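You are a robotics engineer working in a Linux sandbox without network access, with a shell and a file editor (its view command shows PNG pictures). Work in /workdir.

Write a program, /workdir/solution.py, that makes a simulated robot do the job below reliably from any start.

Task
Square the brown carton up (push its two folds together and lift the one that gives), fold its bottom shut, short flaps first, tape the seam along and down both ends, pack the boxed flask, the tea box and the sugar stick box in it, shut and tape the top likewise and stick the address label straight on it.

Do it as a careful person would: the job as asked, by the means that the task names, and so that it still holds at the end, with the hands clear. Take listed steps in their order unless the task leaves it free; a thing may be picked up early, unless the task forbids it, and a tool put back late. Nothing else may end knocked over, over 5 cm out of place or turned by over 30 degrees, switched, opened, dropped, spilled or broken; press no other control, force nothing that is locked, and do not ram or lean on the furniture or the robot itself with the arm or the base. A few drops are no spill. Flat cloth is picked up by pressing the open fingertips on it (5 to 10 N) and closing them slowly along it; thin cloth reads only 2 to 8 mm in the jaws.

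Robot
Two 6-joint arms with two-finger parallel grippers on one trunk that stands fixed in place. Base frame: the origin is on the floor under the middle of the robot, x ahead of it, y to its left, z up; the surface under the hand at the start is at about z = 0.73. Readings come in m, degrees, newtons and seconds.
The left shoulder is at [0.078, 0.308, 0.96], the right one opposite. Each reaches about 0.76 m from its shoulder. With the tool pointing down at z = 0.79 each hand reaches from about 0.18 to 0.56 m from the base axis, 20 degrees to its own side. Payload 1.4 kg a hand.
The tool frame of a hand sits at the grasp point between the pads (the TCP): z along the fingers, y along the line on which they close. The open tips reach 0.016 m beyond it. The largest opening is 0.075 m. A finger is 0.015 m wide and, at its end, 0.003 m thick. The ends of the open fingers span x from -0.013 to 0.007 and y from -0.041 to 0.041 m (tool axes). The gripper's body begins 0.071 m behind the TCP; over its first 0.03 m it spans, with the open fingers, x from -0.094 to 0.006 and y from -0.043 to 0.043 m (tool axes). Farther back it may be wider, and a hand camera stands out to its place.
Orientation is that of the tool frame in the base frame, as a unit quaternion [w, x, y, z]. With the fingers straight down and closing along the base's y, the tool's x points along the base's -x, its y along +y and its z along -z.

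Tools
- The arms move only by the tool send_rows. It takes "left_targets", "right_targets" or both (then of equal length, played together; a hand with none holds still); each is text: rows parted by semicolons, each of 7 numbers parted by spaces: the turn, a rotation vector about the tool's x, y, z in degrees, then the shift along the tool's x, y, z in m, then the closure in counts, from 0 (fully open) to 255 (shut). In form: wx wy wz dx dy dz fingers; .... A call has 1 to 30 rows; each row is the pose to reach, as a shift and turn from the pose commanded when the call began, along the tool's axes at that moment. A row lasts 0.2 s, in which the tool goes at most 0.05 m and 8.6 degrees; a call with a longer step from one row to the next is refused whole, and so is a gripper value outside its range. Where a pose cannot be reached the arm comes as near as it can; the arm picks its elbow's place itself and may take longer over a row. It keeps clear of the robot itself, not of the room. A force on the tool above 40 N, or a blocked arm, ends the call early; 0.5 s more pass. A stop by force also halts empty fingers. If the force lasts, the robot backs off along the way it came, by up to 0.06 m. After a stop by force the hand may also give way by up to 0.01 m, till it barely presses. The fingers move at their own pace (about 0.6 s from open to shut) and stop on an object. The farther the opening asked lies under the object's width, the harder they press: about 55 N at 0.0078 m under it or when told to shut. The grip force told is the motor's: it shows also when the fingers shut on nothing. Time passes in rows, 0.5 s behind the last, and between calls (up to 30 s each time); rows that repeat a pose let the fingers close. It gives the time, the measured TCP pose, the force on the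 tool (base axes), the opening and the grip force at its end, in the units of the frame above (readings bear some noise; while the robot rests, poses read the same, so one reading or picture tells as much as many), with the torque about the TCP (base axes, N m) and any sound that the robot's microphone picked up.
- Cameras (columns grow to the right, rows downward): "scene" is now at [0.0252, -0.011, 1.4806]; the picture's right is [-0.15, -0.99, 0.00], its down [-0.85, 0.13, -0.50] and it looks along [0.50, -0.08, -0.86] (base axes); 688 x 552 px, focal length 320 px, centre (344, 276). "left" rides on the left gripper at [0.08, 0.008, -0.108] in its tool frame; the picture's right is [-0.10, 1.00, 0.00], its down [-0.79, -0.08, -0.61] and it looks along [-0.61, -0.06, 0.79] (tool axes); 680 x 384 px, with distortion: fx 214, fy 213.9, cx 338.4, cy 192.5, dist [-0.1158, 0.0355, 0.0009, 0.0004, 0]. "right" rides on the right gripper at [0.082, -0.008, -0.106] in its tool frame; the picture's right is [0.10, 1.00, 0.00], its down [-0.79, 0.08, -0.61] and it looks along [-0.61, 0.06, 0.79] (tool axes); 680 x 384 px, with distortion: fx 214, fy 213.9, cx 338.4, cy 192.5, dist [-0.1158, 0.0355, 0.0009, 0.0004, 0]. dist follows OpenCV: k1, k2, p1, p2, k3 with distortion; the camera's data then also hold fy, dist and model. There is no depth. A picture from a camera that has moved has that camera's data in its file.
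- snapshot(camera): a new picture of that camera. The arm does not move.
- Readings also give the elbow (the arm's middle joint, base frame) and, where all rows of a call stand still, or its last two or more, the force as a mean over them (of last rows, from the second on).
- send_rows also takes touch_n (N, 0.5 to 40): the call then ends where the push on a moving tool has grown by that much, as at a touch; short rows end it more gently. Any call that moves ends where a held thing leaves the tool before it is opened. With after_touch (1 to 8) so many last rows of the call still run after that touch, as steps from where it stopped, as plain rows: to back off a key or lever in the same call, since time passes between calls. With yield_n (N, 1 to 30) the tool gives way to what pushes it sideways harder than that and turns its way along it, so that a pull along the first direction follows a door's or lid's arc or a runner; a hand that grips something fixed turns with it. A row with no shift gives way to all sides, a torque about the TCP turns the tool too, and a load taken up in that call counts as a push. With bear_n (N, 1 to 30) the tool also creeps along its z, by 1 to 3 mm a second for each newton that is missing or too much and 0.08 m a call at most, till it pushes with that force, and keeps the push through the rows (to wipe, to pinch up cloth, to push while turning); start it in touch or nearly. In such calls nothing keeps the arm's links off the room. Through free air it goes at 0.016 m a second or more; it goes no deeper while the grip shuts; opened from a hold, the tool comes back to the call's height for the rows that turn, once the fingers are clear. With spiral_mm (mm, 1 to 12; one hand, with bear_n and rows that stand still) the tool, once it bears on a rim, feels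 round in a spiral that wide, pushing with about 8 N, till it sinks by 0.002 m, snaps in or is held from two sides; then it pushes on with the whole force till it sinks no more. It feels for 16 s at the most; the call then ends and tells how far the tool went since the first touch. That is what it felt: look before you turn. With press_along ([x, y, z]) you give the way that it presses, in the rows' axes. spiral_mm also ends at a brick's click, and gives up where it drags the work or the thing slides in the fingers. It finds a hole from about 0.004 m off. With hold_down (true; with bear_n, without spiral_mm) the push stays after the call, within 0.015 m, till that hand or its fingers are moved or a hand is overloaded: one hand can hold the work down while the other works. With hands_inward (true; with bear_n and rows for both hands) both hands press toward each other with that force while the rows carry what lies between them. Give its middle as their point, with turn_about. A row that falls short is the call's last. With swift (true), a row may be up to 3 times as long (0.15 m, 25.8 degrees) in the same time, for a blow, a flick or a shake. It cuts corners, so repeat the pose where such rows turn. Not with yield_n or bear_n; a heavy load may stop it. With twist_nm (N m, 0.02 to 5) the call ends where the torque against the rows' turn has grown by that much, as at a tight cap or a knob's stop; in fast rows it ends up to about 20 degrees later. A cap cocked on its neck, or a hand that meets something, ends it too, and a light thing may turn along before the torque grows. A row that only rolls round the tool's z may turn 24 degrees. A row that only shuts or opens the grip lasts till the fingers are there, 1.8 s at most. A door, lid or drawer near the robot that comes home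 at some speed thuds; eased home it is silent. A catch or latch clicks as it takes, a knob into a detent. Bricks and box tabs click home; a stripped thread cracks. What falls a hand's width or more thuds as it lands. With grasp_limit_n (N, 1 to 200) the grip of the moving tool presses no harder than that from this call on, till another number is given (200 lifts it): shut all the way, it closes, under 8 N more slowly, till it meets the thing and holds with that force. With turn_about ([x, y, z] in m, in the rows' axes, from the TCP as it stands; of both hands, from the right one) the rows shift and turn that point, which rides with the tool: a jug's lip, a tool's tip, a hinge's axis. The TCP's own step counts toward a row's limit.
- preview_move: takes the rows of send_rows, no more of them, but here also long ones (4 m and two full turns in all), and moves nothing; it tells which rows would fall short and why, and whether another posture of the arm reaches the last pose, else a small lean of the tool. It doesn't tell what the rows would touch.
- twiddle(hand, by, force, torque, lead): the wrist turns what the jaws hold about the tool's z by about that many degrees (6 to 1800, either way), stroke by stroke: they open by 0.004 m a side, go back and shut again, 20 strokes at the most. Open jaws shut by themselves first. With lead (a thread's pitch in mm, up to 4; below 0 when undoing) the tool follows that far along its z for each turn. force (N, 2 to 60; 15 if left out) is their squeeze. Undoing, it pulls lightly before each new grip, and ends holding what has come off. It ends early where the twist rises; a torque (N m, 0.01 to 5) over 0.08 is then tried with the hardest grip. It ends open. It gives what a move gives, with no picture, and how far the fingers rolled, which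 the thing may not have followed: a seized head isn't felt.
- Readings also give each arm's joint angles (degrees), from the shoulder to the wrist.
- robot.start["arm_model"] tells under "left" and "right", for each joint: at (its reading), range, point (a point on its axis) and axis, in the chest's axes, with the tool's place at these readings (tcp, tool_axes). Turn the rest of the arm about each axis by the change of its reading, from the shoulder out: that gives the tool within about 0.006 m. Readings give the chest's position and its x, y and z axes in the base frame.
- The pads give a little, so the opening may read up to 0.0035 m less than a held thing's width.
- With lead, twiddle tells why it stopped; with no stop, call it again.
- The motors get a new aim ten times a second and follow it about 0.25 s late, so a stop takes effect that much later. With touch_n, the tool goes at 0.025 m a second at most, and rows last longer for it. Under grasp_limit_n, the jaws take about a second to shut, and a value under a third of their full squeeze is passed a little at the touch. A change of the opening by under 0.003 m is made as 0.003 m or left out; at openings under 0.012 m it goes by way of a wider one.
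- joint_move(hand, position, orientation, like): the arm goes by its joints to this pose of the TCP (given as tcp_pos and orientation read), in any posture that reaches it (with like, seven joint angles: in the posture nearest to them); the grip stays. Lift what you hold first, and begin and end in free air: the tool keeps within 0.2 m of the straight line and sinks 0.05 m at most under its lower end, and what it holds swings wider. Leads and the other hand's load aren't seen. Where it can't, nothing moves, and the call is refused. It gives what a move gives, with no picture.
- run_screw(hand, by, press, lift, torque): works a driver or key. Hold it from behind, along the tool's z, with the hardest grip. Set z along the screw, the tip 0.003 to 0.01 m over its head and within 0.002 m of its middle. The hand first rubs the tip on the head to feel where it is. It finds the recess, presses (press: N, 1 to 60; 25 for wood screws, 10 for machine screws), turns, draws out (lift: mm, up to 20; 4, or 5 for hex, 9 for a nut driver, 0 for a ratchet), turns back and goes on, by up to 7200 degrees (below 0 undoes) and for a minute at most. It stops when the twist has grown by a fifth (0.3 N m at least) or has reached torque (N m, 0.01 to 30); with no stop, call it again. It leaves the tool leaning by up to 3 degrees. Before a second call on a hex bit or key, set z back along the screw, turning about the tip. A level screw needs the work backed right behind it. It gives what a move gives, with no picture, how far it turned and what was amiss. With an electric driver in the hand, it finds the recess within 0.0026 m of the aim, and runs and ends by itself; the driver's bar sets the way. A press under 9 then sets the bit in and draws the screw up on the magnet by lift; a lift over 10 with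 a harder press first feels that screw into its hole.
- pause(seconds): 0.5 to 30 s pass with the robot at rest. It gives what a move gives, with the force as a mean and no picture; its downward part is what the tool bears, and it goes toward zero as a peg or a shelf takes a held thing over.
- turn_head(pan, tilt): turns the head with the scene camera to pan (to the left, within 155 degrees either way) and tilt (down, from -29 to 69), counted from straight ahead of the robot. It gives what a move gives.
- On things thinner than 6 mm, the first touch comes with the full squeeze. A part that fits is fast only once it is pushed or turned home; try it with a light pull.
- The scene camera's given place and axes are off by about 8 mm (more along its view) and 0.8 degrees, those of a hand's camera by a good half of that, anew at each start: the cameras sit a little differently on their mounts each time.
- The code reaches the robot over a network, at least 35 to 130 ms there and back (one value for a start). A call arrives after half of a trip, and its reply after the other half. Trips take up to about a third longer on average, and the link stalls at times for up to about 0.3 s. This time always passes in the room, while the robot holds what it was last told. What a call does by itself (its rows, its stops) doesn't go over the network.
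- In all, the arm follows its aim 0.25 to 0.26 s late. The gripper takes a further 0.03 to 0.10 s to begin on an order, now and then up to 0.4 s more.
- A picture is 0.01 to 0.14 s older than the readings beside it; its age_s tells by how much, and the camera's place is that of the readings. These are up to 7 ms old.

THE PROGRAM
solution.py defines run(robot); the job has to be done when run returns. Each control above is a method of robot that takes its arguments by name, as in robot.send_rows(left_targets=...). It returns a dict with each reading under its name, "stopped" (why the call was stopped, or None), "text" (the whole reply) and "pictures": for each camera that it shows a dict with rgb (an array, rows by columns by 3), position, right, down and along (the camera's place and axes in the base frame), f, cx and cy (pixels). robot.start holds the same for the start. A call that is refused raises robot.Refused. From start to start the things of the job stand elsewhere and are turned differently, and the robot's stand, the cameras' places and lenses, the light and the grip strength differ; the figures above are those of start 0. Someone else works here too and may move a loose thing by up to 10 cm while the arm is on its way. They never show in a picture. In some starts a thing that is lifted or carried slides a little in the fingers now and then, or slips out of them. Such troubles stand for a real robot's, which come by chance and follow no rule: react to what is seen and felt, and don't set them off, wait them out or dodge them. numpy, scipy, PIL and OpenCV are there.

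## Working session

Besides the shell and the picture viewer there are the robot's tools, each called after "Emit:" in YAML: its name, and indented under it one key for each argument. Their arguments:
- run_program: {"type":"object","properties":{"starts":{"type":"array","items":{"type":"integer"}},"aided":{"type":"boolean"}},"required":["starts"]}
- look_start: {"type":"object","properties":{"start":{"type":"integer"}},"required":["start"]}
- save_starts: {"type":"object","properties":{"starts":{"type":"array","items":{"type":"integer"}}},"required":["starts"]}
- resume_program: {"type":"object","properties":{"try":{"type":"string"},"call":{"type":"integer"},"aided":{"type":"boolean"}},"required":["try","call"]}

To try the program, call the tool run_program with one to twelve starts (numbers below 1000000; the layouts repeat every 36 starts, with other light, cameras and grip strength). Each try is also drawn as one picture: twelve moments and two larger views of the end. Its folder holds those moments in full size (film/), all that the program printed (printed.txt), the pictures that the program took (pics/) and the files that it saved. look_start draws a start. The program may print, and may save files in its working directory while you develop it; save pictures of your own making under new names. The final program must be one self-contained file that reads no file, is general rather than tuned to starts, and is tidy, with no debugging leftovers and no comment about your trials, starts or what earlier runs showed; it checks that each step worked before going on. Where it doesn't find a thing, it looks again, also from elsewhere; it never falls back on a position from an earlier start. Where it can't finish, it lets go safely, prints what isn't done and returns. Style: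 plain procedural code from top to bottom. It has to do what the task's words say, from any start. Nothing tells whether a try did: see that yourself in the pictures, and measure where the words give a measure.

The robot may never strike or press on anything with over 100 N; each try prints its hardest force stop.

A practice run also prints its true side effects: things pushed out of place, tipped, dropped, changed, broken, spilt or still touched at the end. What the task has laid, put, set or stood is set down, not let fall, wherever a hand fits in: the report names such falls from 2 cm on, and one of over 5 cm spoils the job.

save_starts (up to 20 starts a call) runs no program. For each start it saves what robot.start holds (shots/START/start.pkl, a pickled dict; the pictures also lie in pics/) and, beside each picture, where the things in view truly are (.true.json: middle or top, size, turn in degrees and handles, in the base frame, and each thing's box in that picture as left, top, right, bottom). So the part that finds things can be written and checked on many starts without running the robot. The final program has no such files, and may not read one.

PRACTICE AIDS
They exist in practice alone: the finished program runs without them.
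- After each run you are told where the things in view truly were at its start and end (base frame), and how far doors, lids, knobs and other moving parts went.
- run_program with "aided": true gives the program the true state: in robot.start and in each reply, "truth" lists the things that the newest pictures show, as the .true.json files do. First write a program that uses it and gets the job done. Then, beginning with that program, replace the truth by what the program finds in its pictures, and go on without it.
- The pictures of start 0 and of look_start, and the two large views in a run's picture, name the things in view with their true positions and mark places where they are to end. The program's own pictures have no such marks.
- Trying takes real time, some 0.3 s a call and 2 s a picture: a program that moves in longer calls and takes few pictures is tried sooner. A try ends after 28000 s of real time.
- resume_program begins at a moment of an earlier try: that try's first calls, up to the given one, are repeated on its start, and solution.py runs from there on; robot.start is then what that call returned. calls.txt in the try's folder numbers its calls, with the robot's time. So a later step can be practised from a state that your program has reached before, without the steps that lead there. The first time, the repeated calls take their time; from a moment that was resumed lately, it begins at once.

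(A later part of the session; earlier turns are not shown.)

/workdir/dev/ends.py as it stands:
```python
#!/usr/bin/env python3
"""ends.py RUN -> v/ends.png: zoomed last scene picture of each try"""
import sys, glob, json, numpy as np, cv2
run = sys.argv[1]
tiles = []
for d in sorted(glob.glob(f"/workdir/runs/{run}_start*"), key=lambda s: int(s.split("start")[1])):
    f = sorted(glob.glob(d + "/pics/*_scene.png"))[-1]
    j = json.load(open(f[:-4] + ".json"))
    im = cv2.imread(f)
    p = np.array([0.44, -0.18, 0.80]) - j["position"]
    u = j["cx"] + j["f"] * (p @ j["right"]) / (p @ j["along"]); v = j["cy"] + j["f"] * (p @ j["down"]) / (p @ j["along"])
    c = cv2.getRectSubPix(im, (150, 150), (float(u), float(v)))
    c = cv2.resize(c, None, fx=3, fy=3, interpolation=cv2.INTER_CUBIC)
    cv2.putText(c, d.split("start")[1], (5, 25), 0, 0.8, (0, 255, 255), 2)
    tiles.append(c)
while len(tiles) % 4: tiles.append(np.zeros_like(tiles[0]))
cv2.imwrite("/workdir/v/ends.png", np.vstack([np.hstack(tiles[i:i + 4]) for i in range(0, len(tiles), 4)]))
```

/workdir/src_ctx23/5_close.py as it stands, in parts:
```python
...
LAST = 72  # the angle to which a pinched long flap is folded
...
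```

Emit:
run_program:
  starts: [187,188,189,190,191,192,193,194,195,196,197,198]

```text
start 187: the program ran to its end; ended at 881 s after 483 calls; force stops 0; side effects: none; picture: runs/138_start187/film.png
truly, at the start (base frame, m): brown carton middle [0.433, -0.155, 0.732], turned -85.0 degrees; boxed flask middle [0.375, 0.236, 0.757], turned 98.0 degrees; brown carton inside top [0.388, -0.159, 0.818], turned -85.0 degrees; tea box middle [0.51, 0.205, 0.751], turned 96.0 degrees; sugar stick box middle [0.418, 0.051, 0.747], turned 24.0 degrees; address label middle [0.653, 0.177, 0.805], turned -79.0 degrees; brown carton front bottom flap middle [0.339, -0.163, 0.732], turned to 0.0 degrees (shut 90.0, open 0.0); brown carton left bottom flap middle [0.34, -0.128, 0.739], turned to 0.0 degrees (shut 90.0, open 0.0); brown carton left wall middle [0.429, -0.12, 0.739], turned to 2.0 degrees (shut 90.0, open 0.0); brown carton back bottom flap middle [0.354, -0.332, 0.742], turned to 0.0 degrees (shut 90.0, open 0.0); brown carton back wall middle [0.448, -0.324, 0.742], turned to 178.0 degrees (shut 90.0, open 0.0); brown carton left top flap middle [0.519, -0.111, 0.739], turned to 0.0 degrees (shut 90.0, open 0.0); brown carton front top flap middle [0.526, -0.146, 0.732], turned to 0.0 degrees (shut 90.0, open 0.0); brown carton back top flap middle [0.541, -0.315, 0.742], turned to 0.0 degrees (shut 90.0, open 0.0)
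truly, at the end (base frame, m): brown carton middle [0.429, -0.201, 0.782], turned 148.0 degrees; brown carton inside top [0.476, -0.127, 0.738], turned 148.0 degrees; sugar stick box middle [0.489, -0.201, 0.755], turned -26.0 degrees; address label middle [0.501, -0.094, 0.835], turned -122.0 degrees
truly, parts that move: brown carton front bottom flap turns from 90 (shut) to 0 (open) degrees: 0 at the start, -0.7 to 90.3 on the way, 90 at the end; brown carton left bottom flap turns from 90 (shut) to 0 (open) degrees: 0 at the start, -0.2 to 122.5 on the way, 89.7 at the end; brown carton left wall turns from 90 (shut) to 0 (open) degrees: 2 at the start, 2 to 106.6 on the way, 90.7 at the end; brown carton back bottom flap turns from 90 (shut) to 0 (open) degrees: 0 at the start, -8.6 to 90.3 on the way, 90 at the end; brown carton back wall turns from 90 (shut) to 0 (open) degrees: 178 at the start, 73.4 to 178 on the way, 89.3 at the end; brown carton left top flap turns from 90 (shut) to 0 (open) degrees: 0 at the start, -1.5 to 115.2 on the way, 90 at the end; brown carton front top flap turns from 90 (shut) to 0 (open) degrees: 0 at the start, -3.1 to 90.3 on the way, 90.2 at the end; brown carton back top flap turns from 90 (shut) to 0 (open) degrees: 0 at the start, -1.7 to 90.3 on the way, 90.2 at the end
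Trying to shut and tape the bottom: the gun doesn't get down to the table.
Drawing the right hand back: the gun doesn't get down to the table.
Drawing the right hand back: the right hand isn't free.
Drawing the right hand back: the gun doesn't get down to the table.
Drawing the right hand back: the right hand isn't free.
Trying to shut and tape the bottom: the right hand isn't free.
Drawing the right hand back: the gun doesn't get down to the table.
Drawing the right hand back: the right hand isn't free.
The carton is packed, taped and labelled.

start 188: the program ran to its end; ended at 896 s after 484 calls; force stops 0; side effects: none; picture: runs/138_start188/film.png
truly, at the start (base frame, m): brown carton middle [0.489, -0.106, 0.732], turned -80.0 degrees; boxed flask middle [0.422, 0.148, 0.757], turned -91.0 degrees; brown carton inside top [0.445, -0.114, 0.818], turned -80.0 degrees; tea box middle [0.525, 0.305, 0.751], turned 108.0 degrees; sugar stick box middle [0.528, 0.119, 0.747], turned -13.0 degrees; address label middle [0.652, 0.206, 0.805], turned -85.0 degrees; brown carton left bottom flap middle [0.395, -0.087, 0.739], turned to 0.0 degrees (shut 90.0, open 0.0); brown carton front bottom flap middle [0.397, -0.122, 0.732], turned to 0.0 degrees (shut 90.0, open 0.0); brown carton left wall middle [0.483, -0.072, 0.739], turned to 2.0 degrees (shut 90.0, open 0.0); brown carton back bottom flap middle [0.425, -0.29, 0.742], turned to 0.0 degrees (shut 90.0, open 0.0); brown carton left top flap middle [0.572, -0.057, 0.739], turned to 0.0 degrees (shut 90.0, open 0.0); brown carton back wall middle [0.517, -0.274, 0.742], turned to 178.0 degrees (shut 90.0, open 0.0); label feeder middle [0.677, 0.209, 0.767], turned -85.0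 degrees; brown carton back top flap middle [0.61, -0.258, 0.742], turned to 0.0 degrees (shut 90.0, open 0.0)
truly, at the end (base frame, m): brown carton middle [0.407, -0.224, 0.782], turned 150.0 degrees; brown carton inside top [0.45, -0.149, 0.738], turned 150.0 degrees; sugar stick box middle [0.47, -0.22, 0.755], turned -26.0 degrees; address label middle [0.466, -0.111, 0.835], turned -119.0 degrees
truly, parts that move: brown carton left bottom flap turns from 90 (shut) to 0 (open) degrees: 0 at the start, -0.9 to 117.7 on the way, 89.8 at the end; brown carton front bottom flap turns from 90 (shut) to 0 (open) degrees: 0 at the start, -0.3 to 90.3 on the way, 90 at the end; brown carton left wall turns from 90 (shut) to 0 (open) degrees: 2 at the start, 2 to 104 on the way, 87.7 at the end; brown carton back bottom flap turns from 90 (shut) to 0 (open) degrees: 0 at the start, -8.1 to 90.3 on the way, 90 at the end; brown carton left top flap turns from 90 (shut) to 0 (open) degrees: 0 at the start, -4.7 to 115.1 on the way, 90 at the end; brown carton back wall turns from 90 (shut) to 0 (open) degrees: 178 at the start, 76 to 178 on the way, 92.3 at the end; brown carton back top flap turns from 90 (shut) to 0 (open) degrees: 0 at the start, -1.5 to 90.3 on the way, 90.2 at the end; brown carton front top flap turns from 90 (shut) to 0 (open) degrees: 0 at the start, -4.2 to 90.3 on the way, 90.2 at the end
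The carton is packed, taped and labelled.

start 189: the program ran to its end; ended at 1702 s after 866 calls; force stops 0; side effects: none; picture: runs/138_start189/film.png
truly, at the start (base frame, m): boxed flask middle [0.378, 0.195, 0.757], turned -90.0 degrees; brown carton inside top [0.487, -0.056, 0.818], turned -95.0 degrees; tea box middle [0.504, 0.3, 0.751], turned 173.0 degrees; sugar stick box middle [0.498, 0.122, 0.747], turned 0.0 degrees; address label middle [0.613, 0.21, 0.805], turned -90.0 degrees; brown carton front bottom flap middle [0.438, -0.051, 0.732], turned to 0.0 degrees (shut 90.0, open 0.0); brown carton left bottom flap middle [0.445, -0.016, 0.739], turned to 0.0 degrees (shut 90.0, open 0.0); brown carton back bottom flap middle [0.422, -0.22, 0.742], turned to 0.0 degrees (shut 90.0, open 0.0); brown carton left wall middle [0.535, -0.025, 0.739], turned to 2.0 degrees (shut 90.0, open 0.0); brown carton back wall middle [0.516, -0.229, 0.742], turned to 178.0 degrees (shut 90.0, open 0.0); brown carton left top flap middle [0.624, -0.033, 0.739], turned to 0.0 degrees (shut 90.0, open 0.0); brown carton back top flap middle [0.609, -0.238, 0.742], turned to 0.0 degrees (shut 90.0, open 0.0)
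truly, at the end (base frame, m): brown carton middle [0.442, -0.237, 0.782], turned 151.0 degrees; brown carton inside top [0.485, -0.162, 0.738], turned 151.0 degrees; sugar stick box middle [0.485, -0.225, 0.754], turned -37.0 degrees; address label middle [0.507, -0.118, 0.835], turned -120.0 degrees; red tape gun middle [0.544, -0.497, 0.759], turned 11.0 degrees
truly, parts that move: brown carton front bottom flap turns from 90 (shut) to 0 (open) degrees: 0 at the start, -0.8 to 90.3 on the way, 90 at the end; brown carton left bottom flap turns from 90 (shut) to 0 (open) degrees: 0 at the start, 0 to 118 on the way, 89.7 at the end; brown carton back bottom flap turns from 90 (shut) to 0 (open) degrees: 0 at the start, -7.1 to 90.3 on the way, 90 at the end; brown carton left wall turns from 90 (shut) to 0 (open) degrees: 2 at the start, 2 to 106.6 on the way, 87.8 at the end; brown carton back wall turns from 90 (shut) to 0 (open) degrees: 178 at the start, 73.4 to 178 on the way, 92.2 at the end; brown carton left top flap turns from 90 (shut) to 0 (open) degrees: 0 at the start, -8.4 to 115.1 on the way, 90 at the end; brown carton back top flap turns from 90 (shut) to 0 (open) degrees: 0 at the start, -1.6 to 90.3 on the way, 90.2 at the end; brown carton front top flap turns from 90 (shut) to 0 (open) degrees: 0 at the start, -1.5 to 90.3 on the way, 90.2 at the end
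Trying to shut and tape the top: stopped in row 15 (left hand): the arm was blocked (arm near the other arm); the commanded pose is now the measured one.
Trying to shut and tape the top: stopped in row 15 (left hand): the arm was blocked (arm near the other arm); the commanded pose is now the measured one.
Trying to shut and tape the top: stopped in row 15 (left hand): the arm was blocked (arm near the other arm); the commanded pose is now the measured one.
Trying to shut and tape the top: stopped in row 15 (left hand): the arm was blocked (arm near the other arm); the commanded pose is now the measured one.
Trying to shut and tape the top: stopped in row 15 (left hand): the arm was blocked (arm near the other arm); the commanded pose is now the measured one.
Trying to shut and tape the top: stopped in row 15 (left hand): the arm was blocked (arm near the other arm); the commanded pose is now the measured one.
Trying to shut and tape the top: stopped in row 15 (left hand): the arm was blocked (arm near the other arm); the commanded pose is now the measured one.
Trying to shut and tape the top: stopped in row 15 (left hand): the arm was blocked (arm near the other arm); the commanded pose is now the measured one.
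The carton is packed, taped and labelled.

start 190: the program ran to its end; ended at 991 s after 532 calls; force stops 0; side effects: none; picture: runs/138_start190/film.png
truly, at the start (base frame, m): brown carton middle [0.296, -0.214, 0.732], turned -83.0 degrees; boxed flask middle [0.263, 0.082, 0.757], turned -78.0 degrees; brown carton inside top [0.252, -0.219, 0.818], turned -83.0 degrees; tea box middle [0.392, 0.043, 0.751], turned -12.0 degrees; sugar stick box middle [0.541, -0.094, 0.747], turned 30.0 degrees; address label middle [0.539, 0.059, 0.805], turned -86.0 degrees; brown carton back wall middle [0.316, -0.382, 0.742], turned to 178.0 degrees (shut 90.0, open 0.0); brown carton back top flap middle [0.409, -0.372, 0.742], turned to 0.0 degrees (shut 90.0, open 0.0); brown carton back bottom flap middle [0.223, -0.393, 0.742], turned to 0.0 degrees (shut 90.0, open 0.0); brown carton front top flap middle [0.389, -0.203, 0.732], turned to 0.0 degrees (shut 90.0, open 0.0); brown carton left wall middle [0.292, -0.179, 0.739], turned to 2.0 degrees (shut 90.0, open 0.0); brown carton left top flap middle [0.381, -0.168, 0.739], turned to 0.0 degrees (shut 90.0, open 0.0); brown carton front bottom flap middle [0.203, -0.225, 0.732], turned to 0.0 degrees (shut 90.0, open 0.0); brown carton left bottom flap middle [0.203, -0.189, 0.739], turned to 0.0 degrees (shut 90.0, open 0.0); leaflet middle [0.742, -0.34, 0.863], turned -88.0 degrees; red tape gun middle [0.5, -0.679, 0.759], turned -7.0 degrees
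truly, at the end (base frame, m): brown carton middle [0.42, -0.293, 0.782], turned 157.0 degrees; sugar stick box middle [0.482, -0.285, 0.755], turned 156.0 degrees; address label middle [0.475, -0.175, 0.835], turned -113.0 degrees; brown carton front top flap middle [0.438, -0.254, 0.833], turned to 90.2 degrees (shut 90.0, open 0.0); red tape gun middle [0.507, -0.679, 0.759], turned -7.0 degrees
truly, parts that move: brown carton back wall turns from 90 (shut) to 0 (open) degrees: 178 at the start, 78 to 178 on the way, 91.1 at the end; brown carton back top flap turns from 90 (shut) to 0 (open) degrees: 0 at the start, -1.5 to 90.3 on the way, 90.2 at the end; brown carton back bottom flap turns from 90 (shut) to 0 (open) degrees: 0 at the start, -6.3 to 90.3 on the way, 90 at the end; brown carton front top flap turns from 90 (shut) to 0 (open) degrees: 0 at the start, -2.9 to 90.3 on the way, 90.2 at the end; brown carton left wall turns from 90 (shut) to 0 (open) degrees: 2 at the start, 2 to 102 on the way, 88.9 at the end; brown carton left top flap turns from 90 (shut) to 0 (open) degrees: 0 at the start, -2.9 to 115.2 on the way, 89.9 at the end; brown carton front bottom flap turns from 90 (shut) to 0 (open) degrees: 0 at the start, -1.5 to 90.3 on the way, 90 at the end; brown carton left bottom flap turns from 90 (shut) to 0 (open) degrees: 0 at the start, 0 to 114.4 on the way, 89.8 at the end
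The carton is packed, taped and labelled.

start 191: the program ran to its end; ended at 901 s after 478 calls; force stops 0; side effects: none; picture: runs/138_start191/film.png
truly, at the start (base frame, m): boxed flask middle [0.258, 0.119, 0.757], turned -94.0 degrees; brown carton inside top [0.381, -0.093, 0.818], turned -95.0 degrees; tea box middle [0.413, 0.252, 0.751], turned -170.0 degrees; sugar stick box middle [0.381, 0.102, 0.747], turned -4.0 degrees; address label middle [0.55, 0.119, 0.805], turned -78.0 degrees; brown carton front bottom flap middle [0.332, -0.088, 0.732], turned to 0.0 degrees (shut 90.0, open 0.0); brown carton left bottom flap middle [0.339, -0.054, 0.739], turned to 0.0 degrees (shut 90.0, open 0.0); brown carton left wall middle [0.428, -0.062, 0.739], turned to 2.0 degrees (shut 90.0, open 0.0); brown carton back bottom flap middle [0.316, -0.258, 0.742], turned to 0.0 degrees (shut 90.0, open 0.0); brown carton back wall middle [0.409, -0.266, 0.742], turned to 178.0 degrees (shut 90.0, open 0.0); brown carton left top flap middle [0.518, -0.071, 0.739], turned to 0.0 degrees (shut 90.0, open 0.0); brown carton front top flap middle [0.518, -0.106, 0.732], turned to 0.0 degrees (shut 90.0, open 0.0); brown carton back top flap middle [0.503, -0.275, 0.742], turned to 0.0 degrees (shut 90.0, open 0.0); label feeder middle [0.575, 0.124, 0.767], turned -78.0 degrees; leaflet middle [0.722, -0.221, 0.863], turned -75.0 degrees
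truly, at the end (base frame, m): brown carton middle [0.392, -0.243, 0.782], turned 148.0 degrees; brown carton inside top [0.438, -0.169, 0.738], turned 148.0 degrees; sugar stick box middle [0.461, -0.247, 0.755], turned -32.0 degrees; address label middle [0.448, -0.123, 0.835], turned -122.0 degrees; red tape gun middle [0.529, -0.566, 0.759], turned 10.0 degrees
truly, parts that move: brown carton front bottom flap turns from 90 (shut) to 0 (open) degrees: 0 at the start, -6.4 to 90.3 on the way, 90 at the end; brown carton left bottom flap turns from 90 (shut) to 0 (open) degrees: 0 at the start, 0 to 111.6 on the way, 89.7 at the end; brown carton left wall turns from 90 (shut) to 0 (open) degrees: 2 at the start, 2 to 107 on the way, 87.7 at the end; brown carton back bottom flap turns from 90 (shut) to 0 (open) degrees: 0 at the start, -7.8 to 90.3 on the way, 90 at the end; brown carton back wall turns from 90 (shut) to 0 (open) degrees: 178 at the start, 73 to 178 on the way, 92.3 at the end; brown carton left top flap turns from 90 (shut) to 0 (open) degrees: 0 at the start, -3.4 to 115.1 on the way, 90 at the end; brown carton front top flap turns from 90 (shut) to 0 (open) degrees: 0 at the start, -3 to 90.3 on the way, 90.2 at the end; brown carton back top flap turns from 90 (shut) to 0 (open) degrees: 0 at the start, -1.5 to 90.3 on the way, 90.2 at the end
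The carton is packed, taped and labelled.

start 192: the program ran to its end; ended at 951 s after 516 calls; force stops 0; side effects: none; picture: runs/138_start192/film.png
truly, at the start (base frame, m): brown carton middle [0.479, -0.23, 0.732], turned -71.0 degrees; boxed flask middle [0.332, 0.095, 0.757], turned -86.0 degrees; brown carton inside top [0.437, -0.244, 0.818], turned -71.0 degrees; tea box middle [0.459, 0.054, 0.751], turned 18.0 degrees; sugar stick box middle [0.479, 0.201, 0.747], turned -163.0 degrees; address label middle [0.635, -0.009, 0.805], turned -86.0 degrees; brown carton left bottom flap middle [0.382, -0.226, 0.739], turned to 0.0 degrees (shut 90.0, open 0.0); brown carton front bottom flap middle [0.39, -0.261, 0.732], turned to 0.0 degrees (shut 90.0, open 0.0); brown carton left wall middle [0.467, -0.196, 0.739], turned to 2.0 degrees (shut 90.0, open 0.0); brown carton back bottom flap middle [0.447, -0.421, 0.742], turned to 0.0 degrees (shut 90.0, open 0.0); brown carton left top flap middle [0.552, -0.167, 0.739], turned to 0.0 degrees (shut 90.0, open 0.0); brown carton back wall middle [0.535, -0.39, 0.742], turned to 178.0 degrees (shut 90.0, open 0.0); brown carton front top flap middle [0.567, -0.198, 0.732], turned to 0.0 degrees (shut 90.0, open 0.0); brown carton back top flap middle [0.624, -0.359, 0.742], turned to 0.0 degrees (shut 90.0, open 0.0)
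truly, at the end (base frame, m): brown carton middle [0.453, -0.362, 0.782], turned 160.0 degrees; sugar stick box middle [0.515, -0.351, 0.755], turned 164.0 degrees; address label middle [0.498, -0.238, 0.835], turned -111.0 degrees; brown carton front top flap middle [0.467, -0.322, 0.833], turned to 90.2 degrees (shut 90.0, open 0.0); brown carton right top flap middle [0.406, -0.251, 0.829], turned to 89.9 degrees (shut 90.0, open 0.0); brown carton right wall middle [0.365, -0.237, 0.782], turned to 87.8 degrees (shut 90.0, open 0.0)
truly, parts that move: brown carton left bottom flap turns from 90 (shut) to 0 (open) degrees: 0 at the start, 0 to 120.2 on the way, 89.8 at the end; brown carton front bottom flap turns from 90 (shut) to 0 (open) degrees: 0 at the start, -0.7 to 90.3 on the way, 90 at the end; brown carton left wall turns from 90 (shut) to 0 (open) degrees: 2 at the start, 2 to 135 on the way, 87.8 at the end; brown carton back bottom flap turns from 90 (shut) to 0 (open) degrees: 0 at the start, -7.2 to 90.3 on the way, 90 at the end; brown carton left top flap turns from 90 (shut) to 0 (open) degrees: 0 at the start, -2.8 to 112.5 on the way, 90 at the end; brown carton back wall turns from 90 (shut) to 0 (open) degrees: 178 at the start, 45 to 178 on the way, 92.2 at the end; brown carton front top flap turns from 90 (shut) to 0 (open) degrees: 0 at the start, -2.5 to 90.3 on the way, 90.2 at the end; brown carton back top flap turns from 90 (shut) to 0 (open) degrees: 0 at the start, -1.6 to 90.3 on the way, 90.2 at the end
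Trying to shut and tape the bottom: stopped in row 8 (right hand): the held thing left the tool; the commanded pose is now the measured one.
The carton is packed, taped and labelled.

start 193: the program ran to its end; ended at 1087 s after 582 calls; force stops 0; side effects: none; picture: runs/138_start193/film.png
truly, at the start (base frame, m): brown carton middle [0.48, -0.224, 0.732], turned -93.0 degrees; boxed flask middle [0.266, 0.058, 0.757], turned 96.0 degrees; brown carton inside top [0.436, -0.222, 0.818], turned -93.0 degrees; tea box middle [0.403, 0.119, 0.751], turned 27.0 degrees; sugar stick box middle [0.395, -0.005, 0.747], turned -134.0 degrees; address label middle [0.513, 0.06, 0.805], turned -90.0 degrees; brown carton left bottom flap middle [0.392, -0.185, 0.739], turned to 0.0 degrees (shut 90.0, open 0.0); brown carton front bottom flap middle [0.387, -0.22, 0.732], turned to 0.0 degrees (shut 90.0, open 0.0); brown carton back bottom flap middle [0.379, -0.389, 0.742], turned to 0.0 degrees (shut 90.0, open 0.0); brown carton left wall middle [0.482, -0.189, 0.739], turned to 2.0 degrees (shut 90.0, open 0.0); brown carton back wall middle [0.473, -0.394, 0.742], turned to 178.0 degrees (shut 90.0, open 0.0); brown carton left top flap middle [0.572, -0.193, 0.739], turned to 0.0 degrees (shut 90.0, open 0.0); brown carton front top flap middle [0.574, -0.228, 0.732], turned to 0.0 degrees (shut 90.0, open 0.0); brown carton back top flap middle [0.566, -0.398, 0.742], turned to 0.0 degrees (shut 90.0, open 0.0); label feeder middle [0.539, 0.06, 0.767], turned -90.0 degrees
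truly, at the end (base frame, m): brown carton middle [0.418, -0.276, 0.782], turned 150.0 degrees; sugar stick box middle [0.48, -0.277, 0.755], turned 149.0 degrees; address label middle [0.482, -0.162, 0.835], turned -121.0 degrees; red tape gun middle [0.444, -0.645, 0.759], turned 12.0 degrees; brown carton front top flap middle [0.44, -0.239, 0.833], turned to 90.2 degrees (shut 90.0, open 0.0)
truly, parts that move: brown carton left bottom flap turns from 90 (shut) to 0 (open) degrees: 0 at the start, 0 to 121.1 on the way, 89.8 at the end; brown carton front bottom flap turns from 90 (shut) to 0 (open) degrees: 0 at the start, -1.1 to 90.3 on the way, 90 at the end; brown carton back bottom flap turns from 90 (shut) to 0 (open) degrees: 0 at the start, -6.9 to 90.3 on the way, 90 at the end; brown carton left wall turns from 90 (shut) to 0 (open) degrees: 2 at the start, 2 to 111.5 on the way, 87.7 at the end; brown carton back wall turns from 90 (shut) to 0 (open) degrees: 178 at the start, 68.5 to 178 on the way, 92.3 at the end; brown carton left top flap turns from 90 (shut) to 0 (open) degrees: 0 at the start, -4.3 to 115 on the way, 90 at the end; brown carton front top flap turns from 90 (shut) to 0 (open) degrees: 0 at the start, -2.9 to 90.3 on the way, 90.2 at the end; brown carton back top flap turns from 90 (shut) to 0 (open) degrees: 0 at the start, -1.5 to 90.3 on the way, 90.2 at the end
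Trying to pack the sugar: stopped in row 6 (left hand): the held thing left the tool; the commanded pose is now the measured one.
Starting the strip: stopped in row 7 (right hand): the held thing left the tool; the commanded pose is now the measured one.
The carton is packed, taped and labelled.

start 194: the program ran to its end; ended at 1011 s after 524 calls; force stops 0; side effects: none; picture: runs/138_start194/film.png
truly, at the start (base frame, m): boxed flask middle [0.309, 0.176, 0.757], turned -90.0 degrees; brown carton inside top [0.396, -0.087, 0.818], turned -105.0 degrees; tea box middle [0.41, 0.232, 0.751], turned -85.0 degrees; sugar stick box middle [0.568, 0.097, 0.747], turned 5.0 degrees; address label middle [0.618, 0.211, 0.805], turned -91.0 degrees; brown carton left bottom flap middle [0.361, -0.041, 0.739], turned to 0.0 degrees (shut 90.0, open 0.0); brown carton front bottom flap middle [0.348, -0.074, 0.732], turned to 0.0 degrees (shut 90.0, open 0.0); brown carton left wall middle [0.448, -0.064, 0.739], turned to 2.0 degrees (shut 90.0, open 0.0); brown carton back bottom flap middle [0.304, -0.238, 0.742], turned to 0.0 degrees (shut 90.0, open 0.0); brown carton back wall middle [0.395, -0.262, 0.742], turned to 178.0 degrees (shut 90.0, open 0.0); brown carton left top flap middle [0.535, -0.088, 0.739], turned to 0.0 degrees (shut 90.0, open 0.0); brown carton front top flap middle [0.53, -0.123, 0.732], turned to 0.0 degrees (shut 90.0, open 0.0); brown carton back top flap middle [0.485, -0.287, 0.742], turned to 0.0 degrees (shut 90.0, open 0.0); label feeder middle [0.644, 0.211, 0.767], turned -91.0 degrees
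truly, at the end (base frame, m): brown carton middle [0.434, -0.257, 0.782], turned 161.0 degrees; brown carton inside top [0.462, -0.175, 0.738], turned 161.0 degrees; sugar stick box middle [0.499, -0.241, 0.755], turned -19.0 degrees; address label middle [0.479, -0.132, 0.835], turned -110.0 degrees
truly, parts that move: brown carton left bottom flap turns from 90 (shut) to 0 (open) degrees: 0 at the start, 0 to 118.6 on the way, 89.8 at the end; brown carton front bottom flap turns from 90 (shut) to 0 (open) degrees: 0 at the start, -1.5 to 90.3 on the way, 90 at the end; brown carton left wall turns from 90 (shut) to 0 (open) degrees: 2 at the start, 2 to 106.7 on the way, 90 at the end; brown carton back bottom flap turns from 90 (shut) to 0 (open) degrees: 0 at the start, -7.3 to 90.3 on the way, 90 at the end; brown carton back wall turns from 90 (shut) to 0 (open) degrees: 178 at the start, 73.3 to 178 on the way, 90 at the end; brown carton left top flap turns from 90 (shut) to 0 (open) degrees: 0 at the start, -4.7 to 115.1 on the way, 90 at the end; brown carton front top flap turns from 90 (shut) to 0 (open) degrees: 0 at the start, -2.1 to 90.3 on the way, 90.2 at the end; brown carton back top flap turns from 90 (shut) to 0 (open) degrees: 0 at the start, -2.1 to 90.3 on the way, 90.2 at the end
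Trying to square the carton: the sugar was moved.
Trying to square the carton: stopped in row 6 (left hand): the held thing left the tool; the commanded pose is now the measured one.
The carton is packed, taped and labelled.

start 195: the program ran to its end; ended at 1010 s after 554 calls; force stops 0; side effects: none; picture: runs/138_start195/film.png
truly, at the start (base frame, m): brown carton middle [0.449, -0.279, 0.732], turned -81.0 degrees; boxed flask middle [0.358, 0.031, 0.757], turned -94.0 degrees; brown carton inside top [0.405, -0.286, 0.818], turned -81.0 degrees; tea box middle [0.484, 0.11, 0.751], turned -26.0 degrees; sugar stick box middle [0.523, -0.069, 0.747], turned 8.0 degrees; address label middle [0.62, 0.083, 0.805], turned -96.0 degrees; brown carton left bottom flap middle [0.355, -0.258, 0.739], turned to 0.0 degrees (shut 90.0, open 0.0); brown carton front bottom flap middle [0.357, -0.293, 0.732], turned to 0.0 degrees (shut 90.0, open 0.0); brown carton left wall middle [0.444, -0.244, 0.739], turned to 2.0 degrees (shut 90.0, open 0.0); brown carton back bottom flap middle [0.382, -0.461, 0.742], turned to 0.0 degrees (shut 90.0, open 0.0); brown carton back wall middle [0.475, -0.447, 0.742], turned to 178.0 degrees (shut 90.0, open 0.0); brown carton left top flap middle [0.533, -0.231, 0.739], turned to 0.0 degrees (shut 90.0, open 0.0); brown carton front top flap middle [0.542, -0.265, 0.732], turned to 0.0 degrees (shut 90.0, open 0.0); brown carton back top flap middle [0.568, -0.433, 0.742], turned to 0.0 degrees (shut 90.0, open 0.0)
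truly, at the end (base frame, m): brown carton middle [0.429, -0.244, 0.782], turned 146.0 degrees; brown carton inside top [0.478, -0.172, 0.738], turned 146.0 degrees; sugar stick box middle [0.49, -0.244, 0.755], turned -30.0 degrees; address label middle [0.498, -0.133, 0.835], turned -124.0 degrees
truly, parts that move: brown carton left bottom flap turns from 90 (shut) to 0 (open) degrees: 0 at the start, 0 to 116 on the way, 89.7 at the end; brown carton front bottom flap turns from 90 (shut) to 0 (open) degrees: 0 at the start, -4.2 to 90.3 on the way, 90 at the end; brown carton left wall turns from 90 (shut) to 0 (open) degrees: 2 at the start, 2 to 108.3 on the way, 87.8 at the end; brown carton back bottom flap turns from 90 (shut) to 0 (open) degrees: 0 at the start, -7.9 to 90.3 on the way, 90 at the end; brown carton back wall turns from 90 (shut) to 0 (open) degrees: 178 at the start, 71.7 to 178 on the way, 92.2 at the end; brown carton left top flap turns from 90 (shut) to 0 (open) degrees: 0 at the start, -2.3 to 115.1 on the way, 90 at the end; brown carton front top flap turns from 90 (shut) to 0 (open) degrees: 0 at the start, -3.2 to 90.3 on the way, 90.2 at the end; brown carton back top flap turns from 90 (shut) to 0 (open) degrees: 0 at the start, -2.7 to 90.3 on the way, 90.2 at the end
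Trying to pack the flask: stopped in row 7 (left hand): the held thing left the tool; the commanded pose is now the measured one.
Starting the strip: stopped in row 22 (right hand): the held thing left the tool; the commanded pose is now the measured one.
The carton is packed, taped and labelled.

start 196: the program ran to its end; ended at 1006 s after 530 calls; force stops 0; side effects: none; picture: runs/138_start196/film.png
truly, at the start (base frame, m): boxed flask middle [0.318, 0.051, 0.757], turned 84.0 degrees; brown carton inside top [0.452, -0.183, 0.818], turned -103.0 degrees; tea box middle [0.459, 0.156, 0.751], turned -5.0 degrees; sugar stick box middle [0.444, -0.003, 0.747], turned -9.0 degrees; address label middle [0.609, 0.086, 0.805], turned -102.0 degrees; brown carton front bottom flap middle [0.404, -0.172, 0.732], turned to 0.0 degrees (shut 90.0, open 0.0); brown carton left bottom flap middle [0.415, -0.139, 0.739], turned to 0.0 degrees (shut 90.0, open 0.0); brown carton back bottom flap middle [0.366, -0.338, 0.742], turned to 0.0 degrees (shut 90.0, open 0.0); brown carton left wall middle [0.503, -0.159, 0.739], turned to 2.0 degrees (shut 90.0, open 0.0); brown carton back wall middle [0.458, -0.359, 0.742], turned to 178.0 degrees (shut 90.0, open 0.0); brown carton left top flap middle [0.591, -0.178, 0.739], turned to 0.0 degrees (shut 90.0, open 0.0); brown carton front top flap middle [0.587, -0.214, 0.732], turned to 0.0 degrees (shut 90.0, open 0.0); brown carton back top flap middle [0.549, -0.379, 0.742], turned to 0.0 degrees (shut 90.0, open 0.0); label feeder middle [0.635, 0.081, 0.767], turned -102.0 degrees; leaflet middle [0.766, -0.242, 0.863], turned -106.0 degrees
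truly, at the end (base frame, m): brown carton middle [0.419, -0.241, 0.782], turned 149.0 degrees; brown carton inside top [0.464, -0.167, 0.738], turned 149.0 degrees; sugar stick box middle [0.484, -0.238, 0.755], turned -30.0 degrees; address label middle [0.488, -0.132, 0.835], turned -122.0 degrees; red tape gun middle [0.531, -0.61, 0.759], turned -15.0 degrees
truly, parts that move: brown carton front bottom flap turns from 90 (shut) to 0 (open) degrees: 0 at the start, -1.2 to 90.3 on the way, 90 at the end; brown carton left bottom flap turns from 90 (shut) to 0 (open) degrees: 0 at the start, 0 to 129.1 on the way, 89.7 at the end; brown carton back bottom flap turns from 90 (shut) to 0 (open) degrees: 0 at the start, -7.6 to 90.3 on the way, 90 at the end; brown carton left wall turns from 90 (shut) to 0 (open) degrees: 2 at the start, 2 to 107.4 on the way, 91 at the end; brown carton back wall turns from 90 (shut) to 0 (open) degrees: 178 at the start, 72.6 to 178 on the way, 89 at the end; brown carton left top flap turns from 90 (shut) to 0 (open) degrees: 0 at the start, -3.6 to 115.1 on the way, 90 at the end; brown carton front top flap turns from 90 (shut) to 0 (open) degrees: 0 at the start, -2 to 90.3 on the way, 90.2 at the end; brown carton back top flap turns from 90 (shut) to 0 (open) degrees: 0 at the start, -1.5 to 90.3 on the way, 90.2 at the end
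Starting the strip: stopped in row 7 (right hand): the held thing left the tool; the commanded pose is now the measured one.
The carton is packed, taped and labelled.

start 197: the program ran to its end; ended at 886 s after 487 calls; force stops 0; side effects: none; picture: runs/138_start197/film.png
truly, at the start (base frame, m): boxed flask middle [0.378, 0.095, 0.757], turned -90.0 degrees; brown carton inside top [0.443, -0.165, 0.818], turned -90.0 degrees; tea box middle [0.502, 0.211, 0.751], turned -57.0 degrees; sugar stick box middle [0.532, 0.002, 0.747], turned 166.0 degrees; address label middle [0.613, 0.11, 0.805], turned -90.0 degrees; brown carton left bottom flap middle [0.398, -0.13, 0.739], turned to 0.0 degrees (shut 90.0, open 0.0); brown carton front bottom flap middle [0.394, -0.165, 0.732], turned to 0.0 degrees (shut 90.0, open 0.0); brown carton left wall middle [0.488, -0.13, 0.739], turned to 2.0 degrees (shut 90.0, open 0.0); brown carton back bottom flap middle [0.394, -0.335, 0.742], turned to 0.0 degrees (shut 90.0, open 0.0); brown carton back wall middle [0.488, -0.335, 0.742], turned to 178.0 degrees (shut 90.0, open 0.0); brown carton left top flap middle [0.578, -0.13, 0.739], turned to 0.0 degrees (shut 90.0, open 0.0); brown carton front top flap middle [0.582, -0.165, 0.732], turned to 0.0 degrees (shut 90.0, open 0.0); brown carton back top flap middle [0.582, -0.335, 0.742], turned to 0.0 degrees (shut 90.0, open 0.0); label feeder middle [0.639, 0.11, 0.767], turned -90.0 degrees
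truly, at the end (base frame, m): brown carton middle [0.462, -0.232, 0.782], turned 152.0 degrees; brown carton inside top [0.503, -0.156, 0.738], turned 152.0 degrees; sugar stick box middle [0.509, -0.22, 0.754], turned 144.0 degrees; address label middle [0.522, -0.113, 0.836], turned -119.0 degrees; red tape gun middle [0.544, -0.602, 0.759], turned 9.0 degrees
truly, parts that move: brown carton left bottom flap turns from 90 (shut) to 0 (open) degrees: 0 at the start, 0 to 106.9 on the way, 89.8 at the end; brown carton front bottom flap turns from 90 (shut) to 0 (open) degrees: 0 at the start, -1.5 to 90.3 on the way, 90 at the end; brown carton left wall turns from 90 (shut) to 0 (open) degrees: 2 at the start, 2 to 107.1 on the way, 87.7 at the end; brown carton back bottom flap turns from 90 (shut) to 0 (open) degrees: 0 at the start, -9.2 to 90.3 on the way, 90 at the end; brown carton back wall turns from 90 (shut) to 0 (open) degrees: 178 at the start, 72.9 to 178 on the way, 92.3 at the end; brown carton left top flap turns from 90 (shut) to 0 (open) degrees: 0 at the start, -7.3 to 115.1 on the way, 90 at the end; brown carton front top flap turns from 90 (shut) to 0 (open) degrees: 0 at the start, -2.4 to 90.3 on the way, 90.2 at the end; brown carton back top flap turns from 90 (shut) to 0 (open) degrees: 0 at the start, -1.9 to 90.3 on the way, 90.2 at the end
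Trying to pack the sugar: stopped in row 6 (left hand): the held thing left the tool; the commanded pose is now the measured one.
The carton is packed, taped and labelled.

start 198: the program ran to its end; ended at 950 s after 493 calls; force stops 0; side effects: none; picture: runs/138_start198/film.png
truly, at the start (base frame, m): brown carton middle [0.487, -0.173, 0.732], turned -73.0 degrees; boxed flask middle [0.385, 0.124, 0.757], turned -87.0 degrees; brown carton inside top [0.444, -0.186, 0.818], turned -73.0 degrees; tea box middle [0.515, 0.17, 0.751], turned 89.0 degrees; sugar stick box middle [0.508, 0.028, 0.747], turned 25.0 degrees; address label middle [0.677, 0.02, 0.805], turned -88.0 degrees; brown carton left bottom flap middle [0.39, -0.166, 0.739], turned to 0.0 degrees (shut 90.0, open 0.0); brown carton front bottom flap middle [0.397, -0.201, 0.732], turned to 0.0 degrees (shut 90.0, open 0.0); brown carton left wall middle [0.476, -0.14, 0.739], turned to 2.0 degrees (shut 90.0, open 0.0); brown carton back bottom flap middle [0.446, -0.363, 0.742], turned to 0.0 degrees (shut 90.0, open 0.0); brown carton left top flap middle [0.562, -0.114, 0.739], turned to 0.0 degrees (shut 90.0, open 0.0); brown carton back wall middle [0.536, -0.336, 0.742], turned to 178.0 degrees (shut 90.0, open 0.0); brown carton front top flap middle [0.576, -0.146, 0.732], turned to 0.0 degrees (shut 90.0, open 0.0)
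truly, at the end (base frame, m): brown carton middle [0.43, -0.295, 0.782], turned 161.0 degrees; sugar stick box middle [0.489, -0.28, 0.755], turned -17.0 degrees; address label middle [0.471, -0.171, 0.835], turned -109.0 degrees; brown carton front top flap middle [0.444, -0.254, 0.833], turned to 90.2 degrees (shut 90.0, open 0.0)
truly, parts that move: brown carton left bottom flap turns from 90 (shut) to 0 (open) degrees: 0 at the start, 0 to 120.4 on the way, 89.8 at the end; brown carton front bottom flap turns from 90 (shut) to 0 (open) degrees: 0 at the start, -0.9 to 90.3 on the way, 90 at the end; brown carton left wall turns from 90 (shut) to 0 (open) degrees: 2 at the start, 2 to 106.4 on the way, 88.3 at the end; brown carton back bottom flap turns from 90 (shut) to 0 (open) degrees: 0 at the start, -6.7 to 90.3 on the way, 90 at the end; brown carton left top flap turns from 90 (shut) to 0 (open) degrees: 0 at the start, -4.1 to 113.5 on the way, 90 at the end; brown carton back wall turns from 90 (shut) to 0 (open) degrees: 178 at the start, 73.6 to 178 on the way, 91.7 at the end; brown carton front top flap turns from 90 (shut) to 0 (open) degrees: 0 at the start, -2.5 to 90.3 on the way, 90.2 at the end; brown carton back top flap turns from 90 (shut) to 0 (open) degrees: 0 at the start, -1.4 to 90.3 on the way, 90.2 at the end
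The carton is packed, taped and labelled.
```

```bash
cd /workdir
rm -f v/ends.png v/tapes.png; python3 dev/ends.py 138; python3 dev/tapes.py 138 >/dev/null; python3 dev/gunback.py 138; python3 - <<'E'
import cv2
for n,s in (("ends",0.7),("tapes",0.8)):
    im=cv2.imread(f"/workdir/v/{n}.png"); cv2.imwrite(f"/workdir/v/{n}.png",cv2.resize(im,None,fx=s,fy=s,interpolation=cv2.INTER_AREA))
E
```

```text
187 gun off by 8 mm, -0 deg
188 gun off by 23 mm, -17 deg
189 gun off by 3 mm, 1 deg
190 gun off by 5 mm, -1 deg
191 gun off by 4 mm, 1 deg
192 gun off by 5 mm, 1 deg
193 gun off by 6 mm, 2 deg
194 gun off by 1 mm, 1 deg
195 gun off by 23 mm, 1 deg
196 gun off by 4 mm, -1 deg
197 gun off by 2 mm, -1 deg
198 gun off by 9 mm, -1 deg
```

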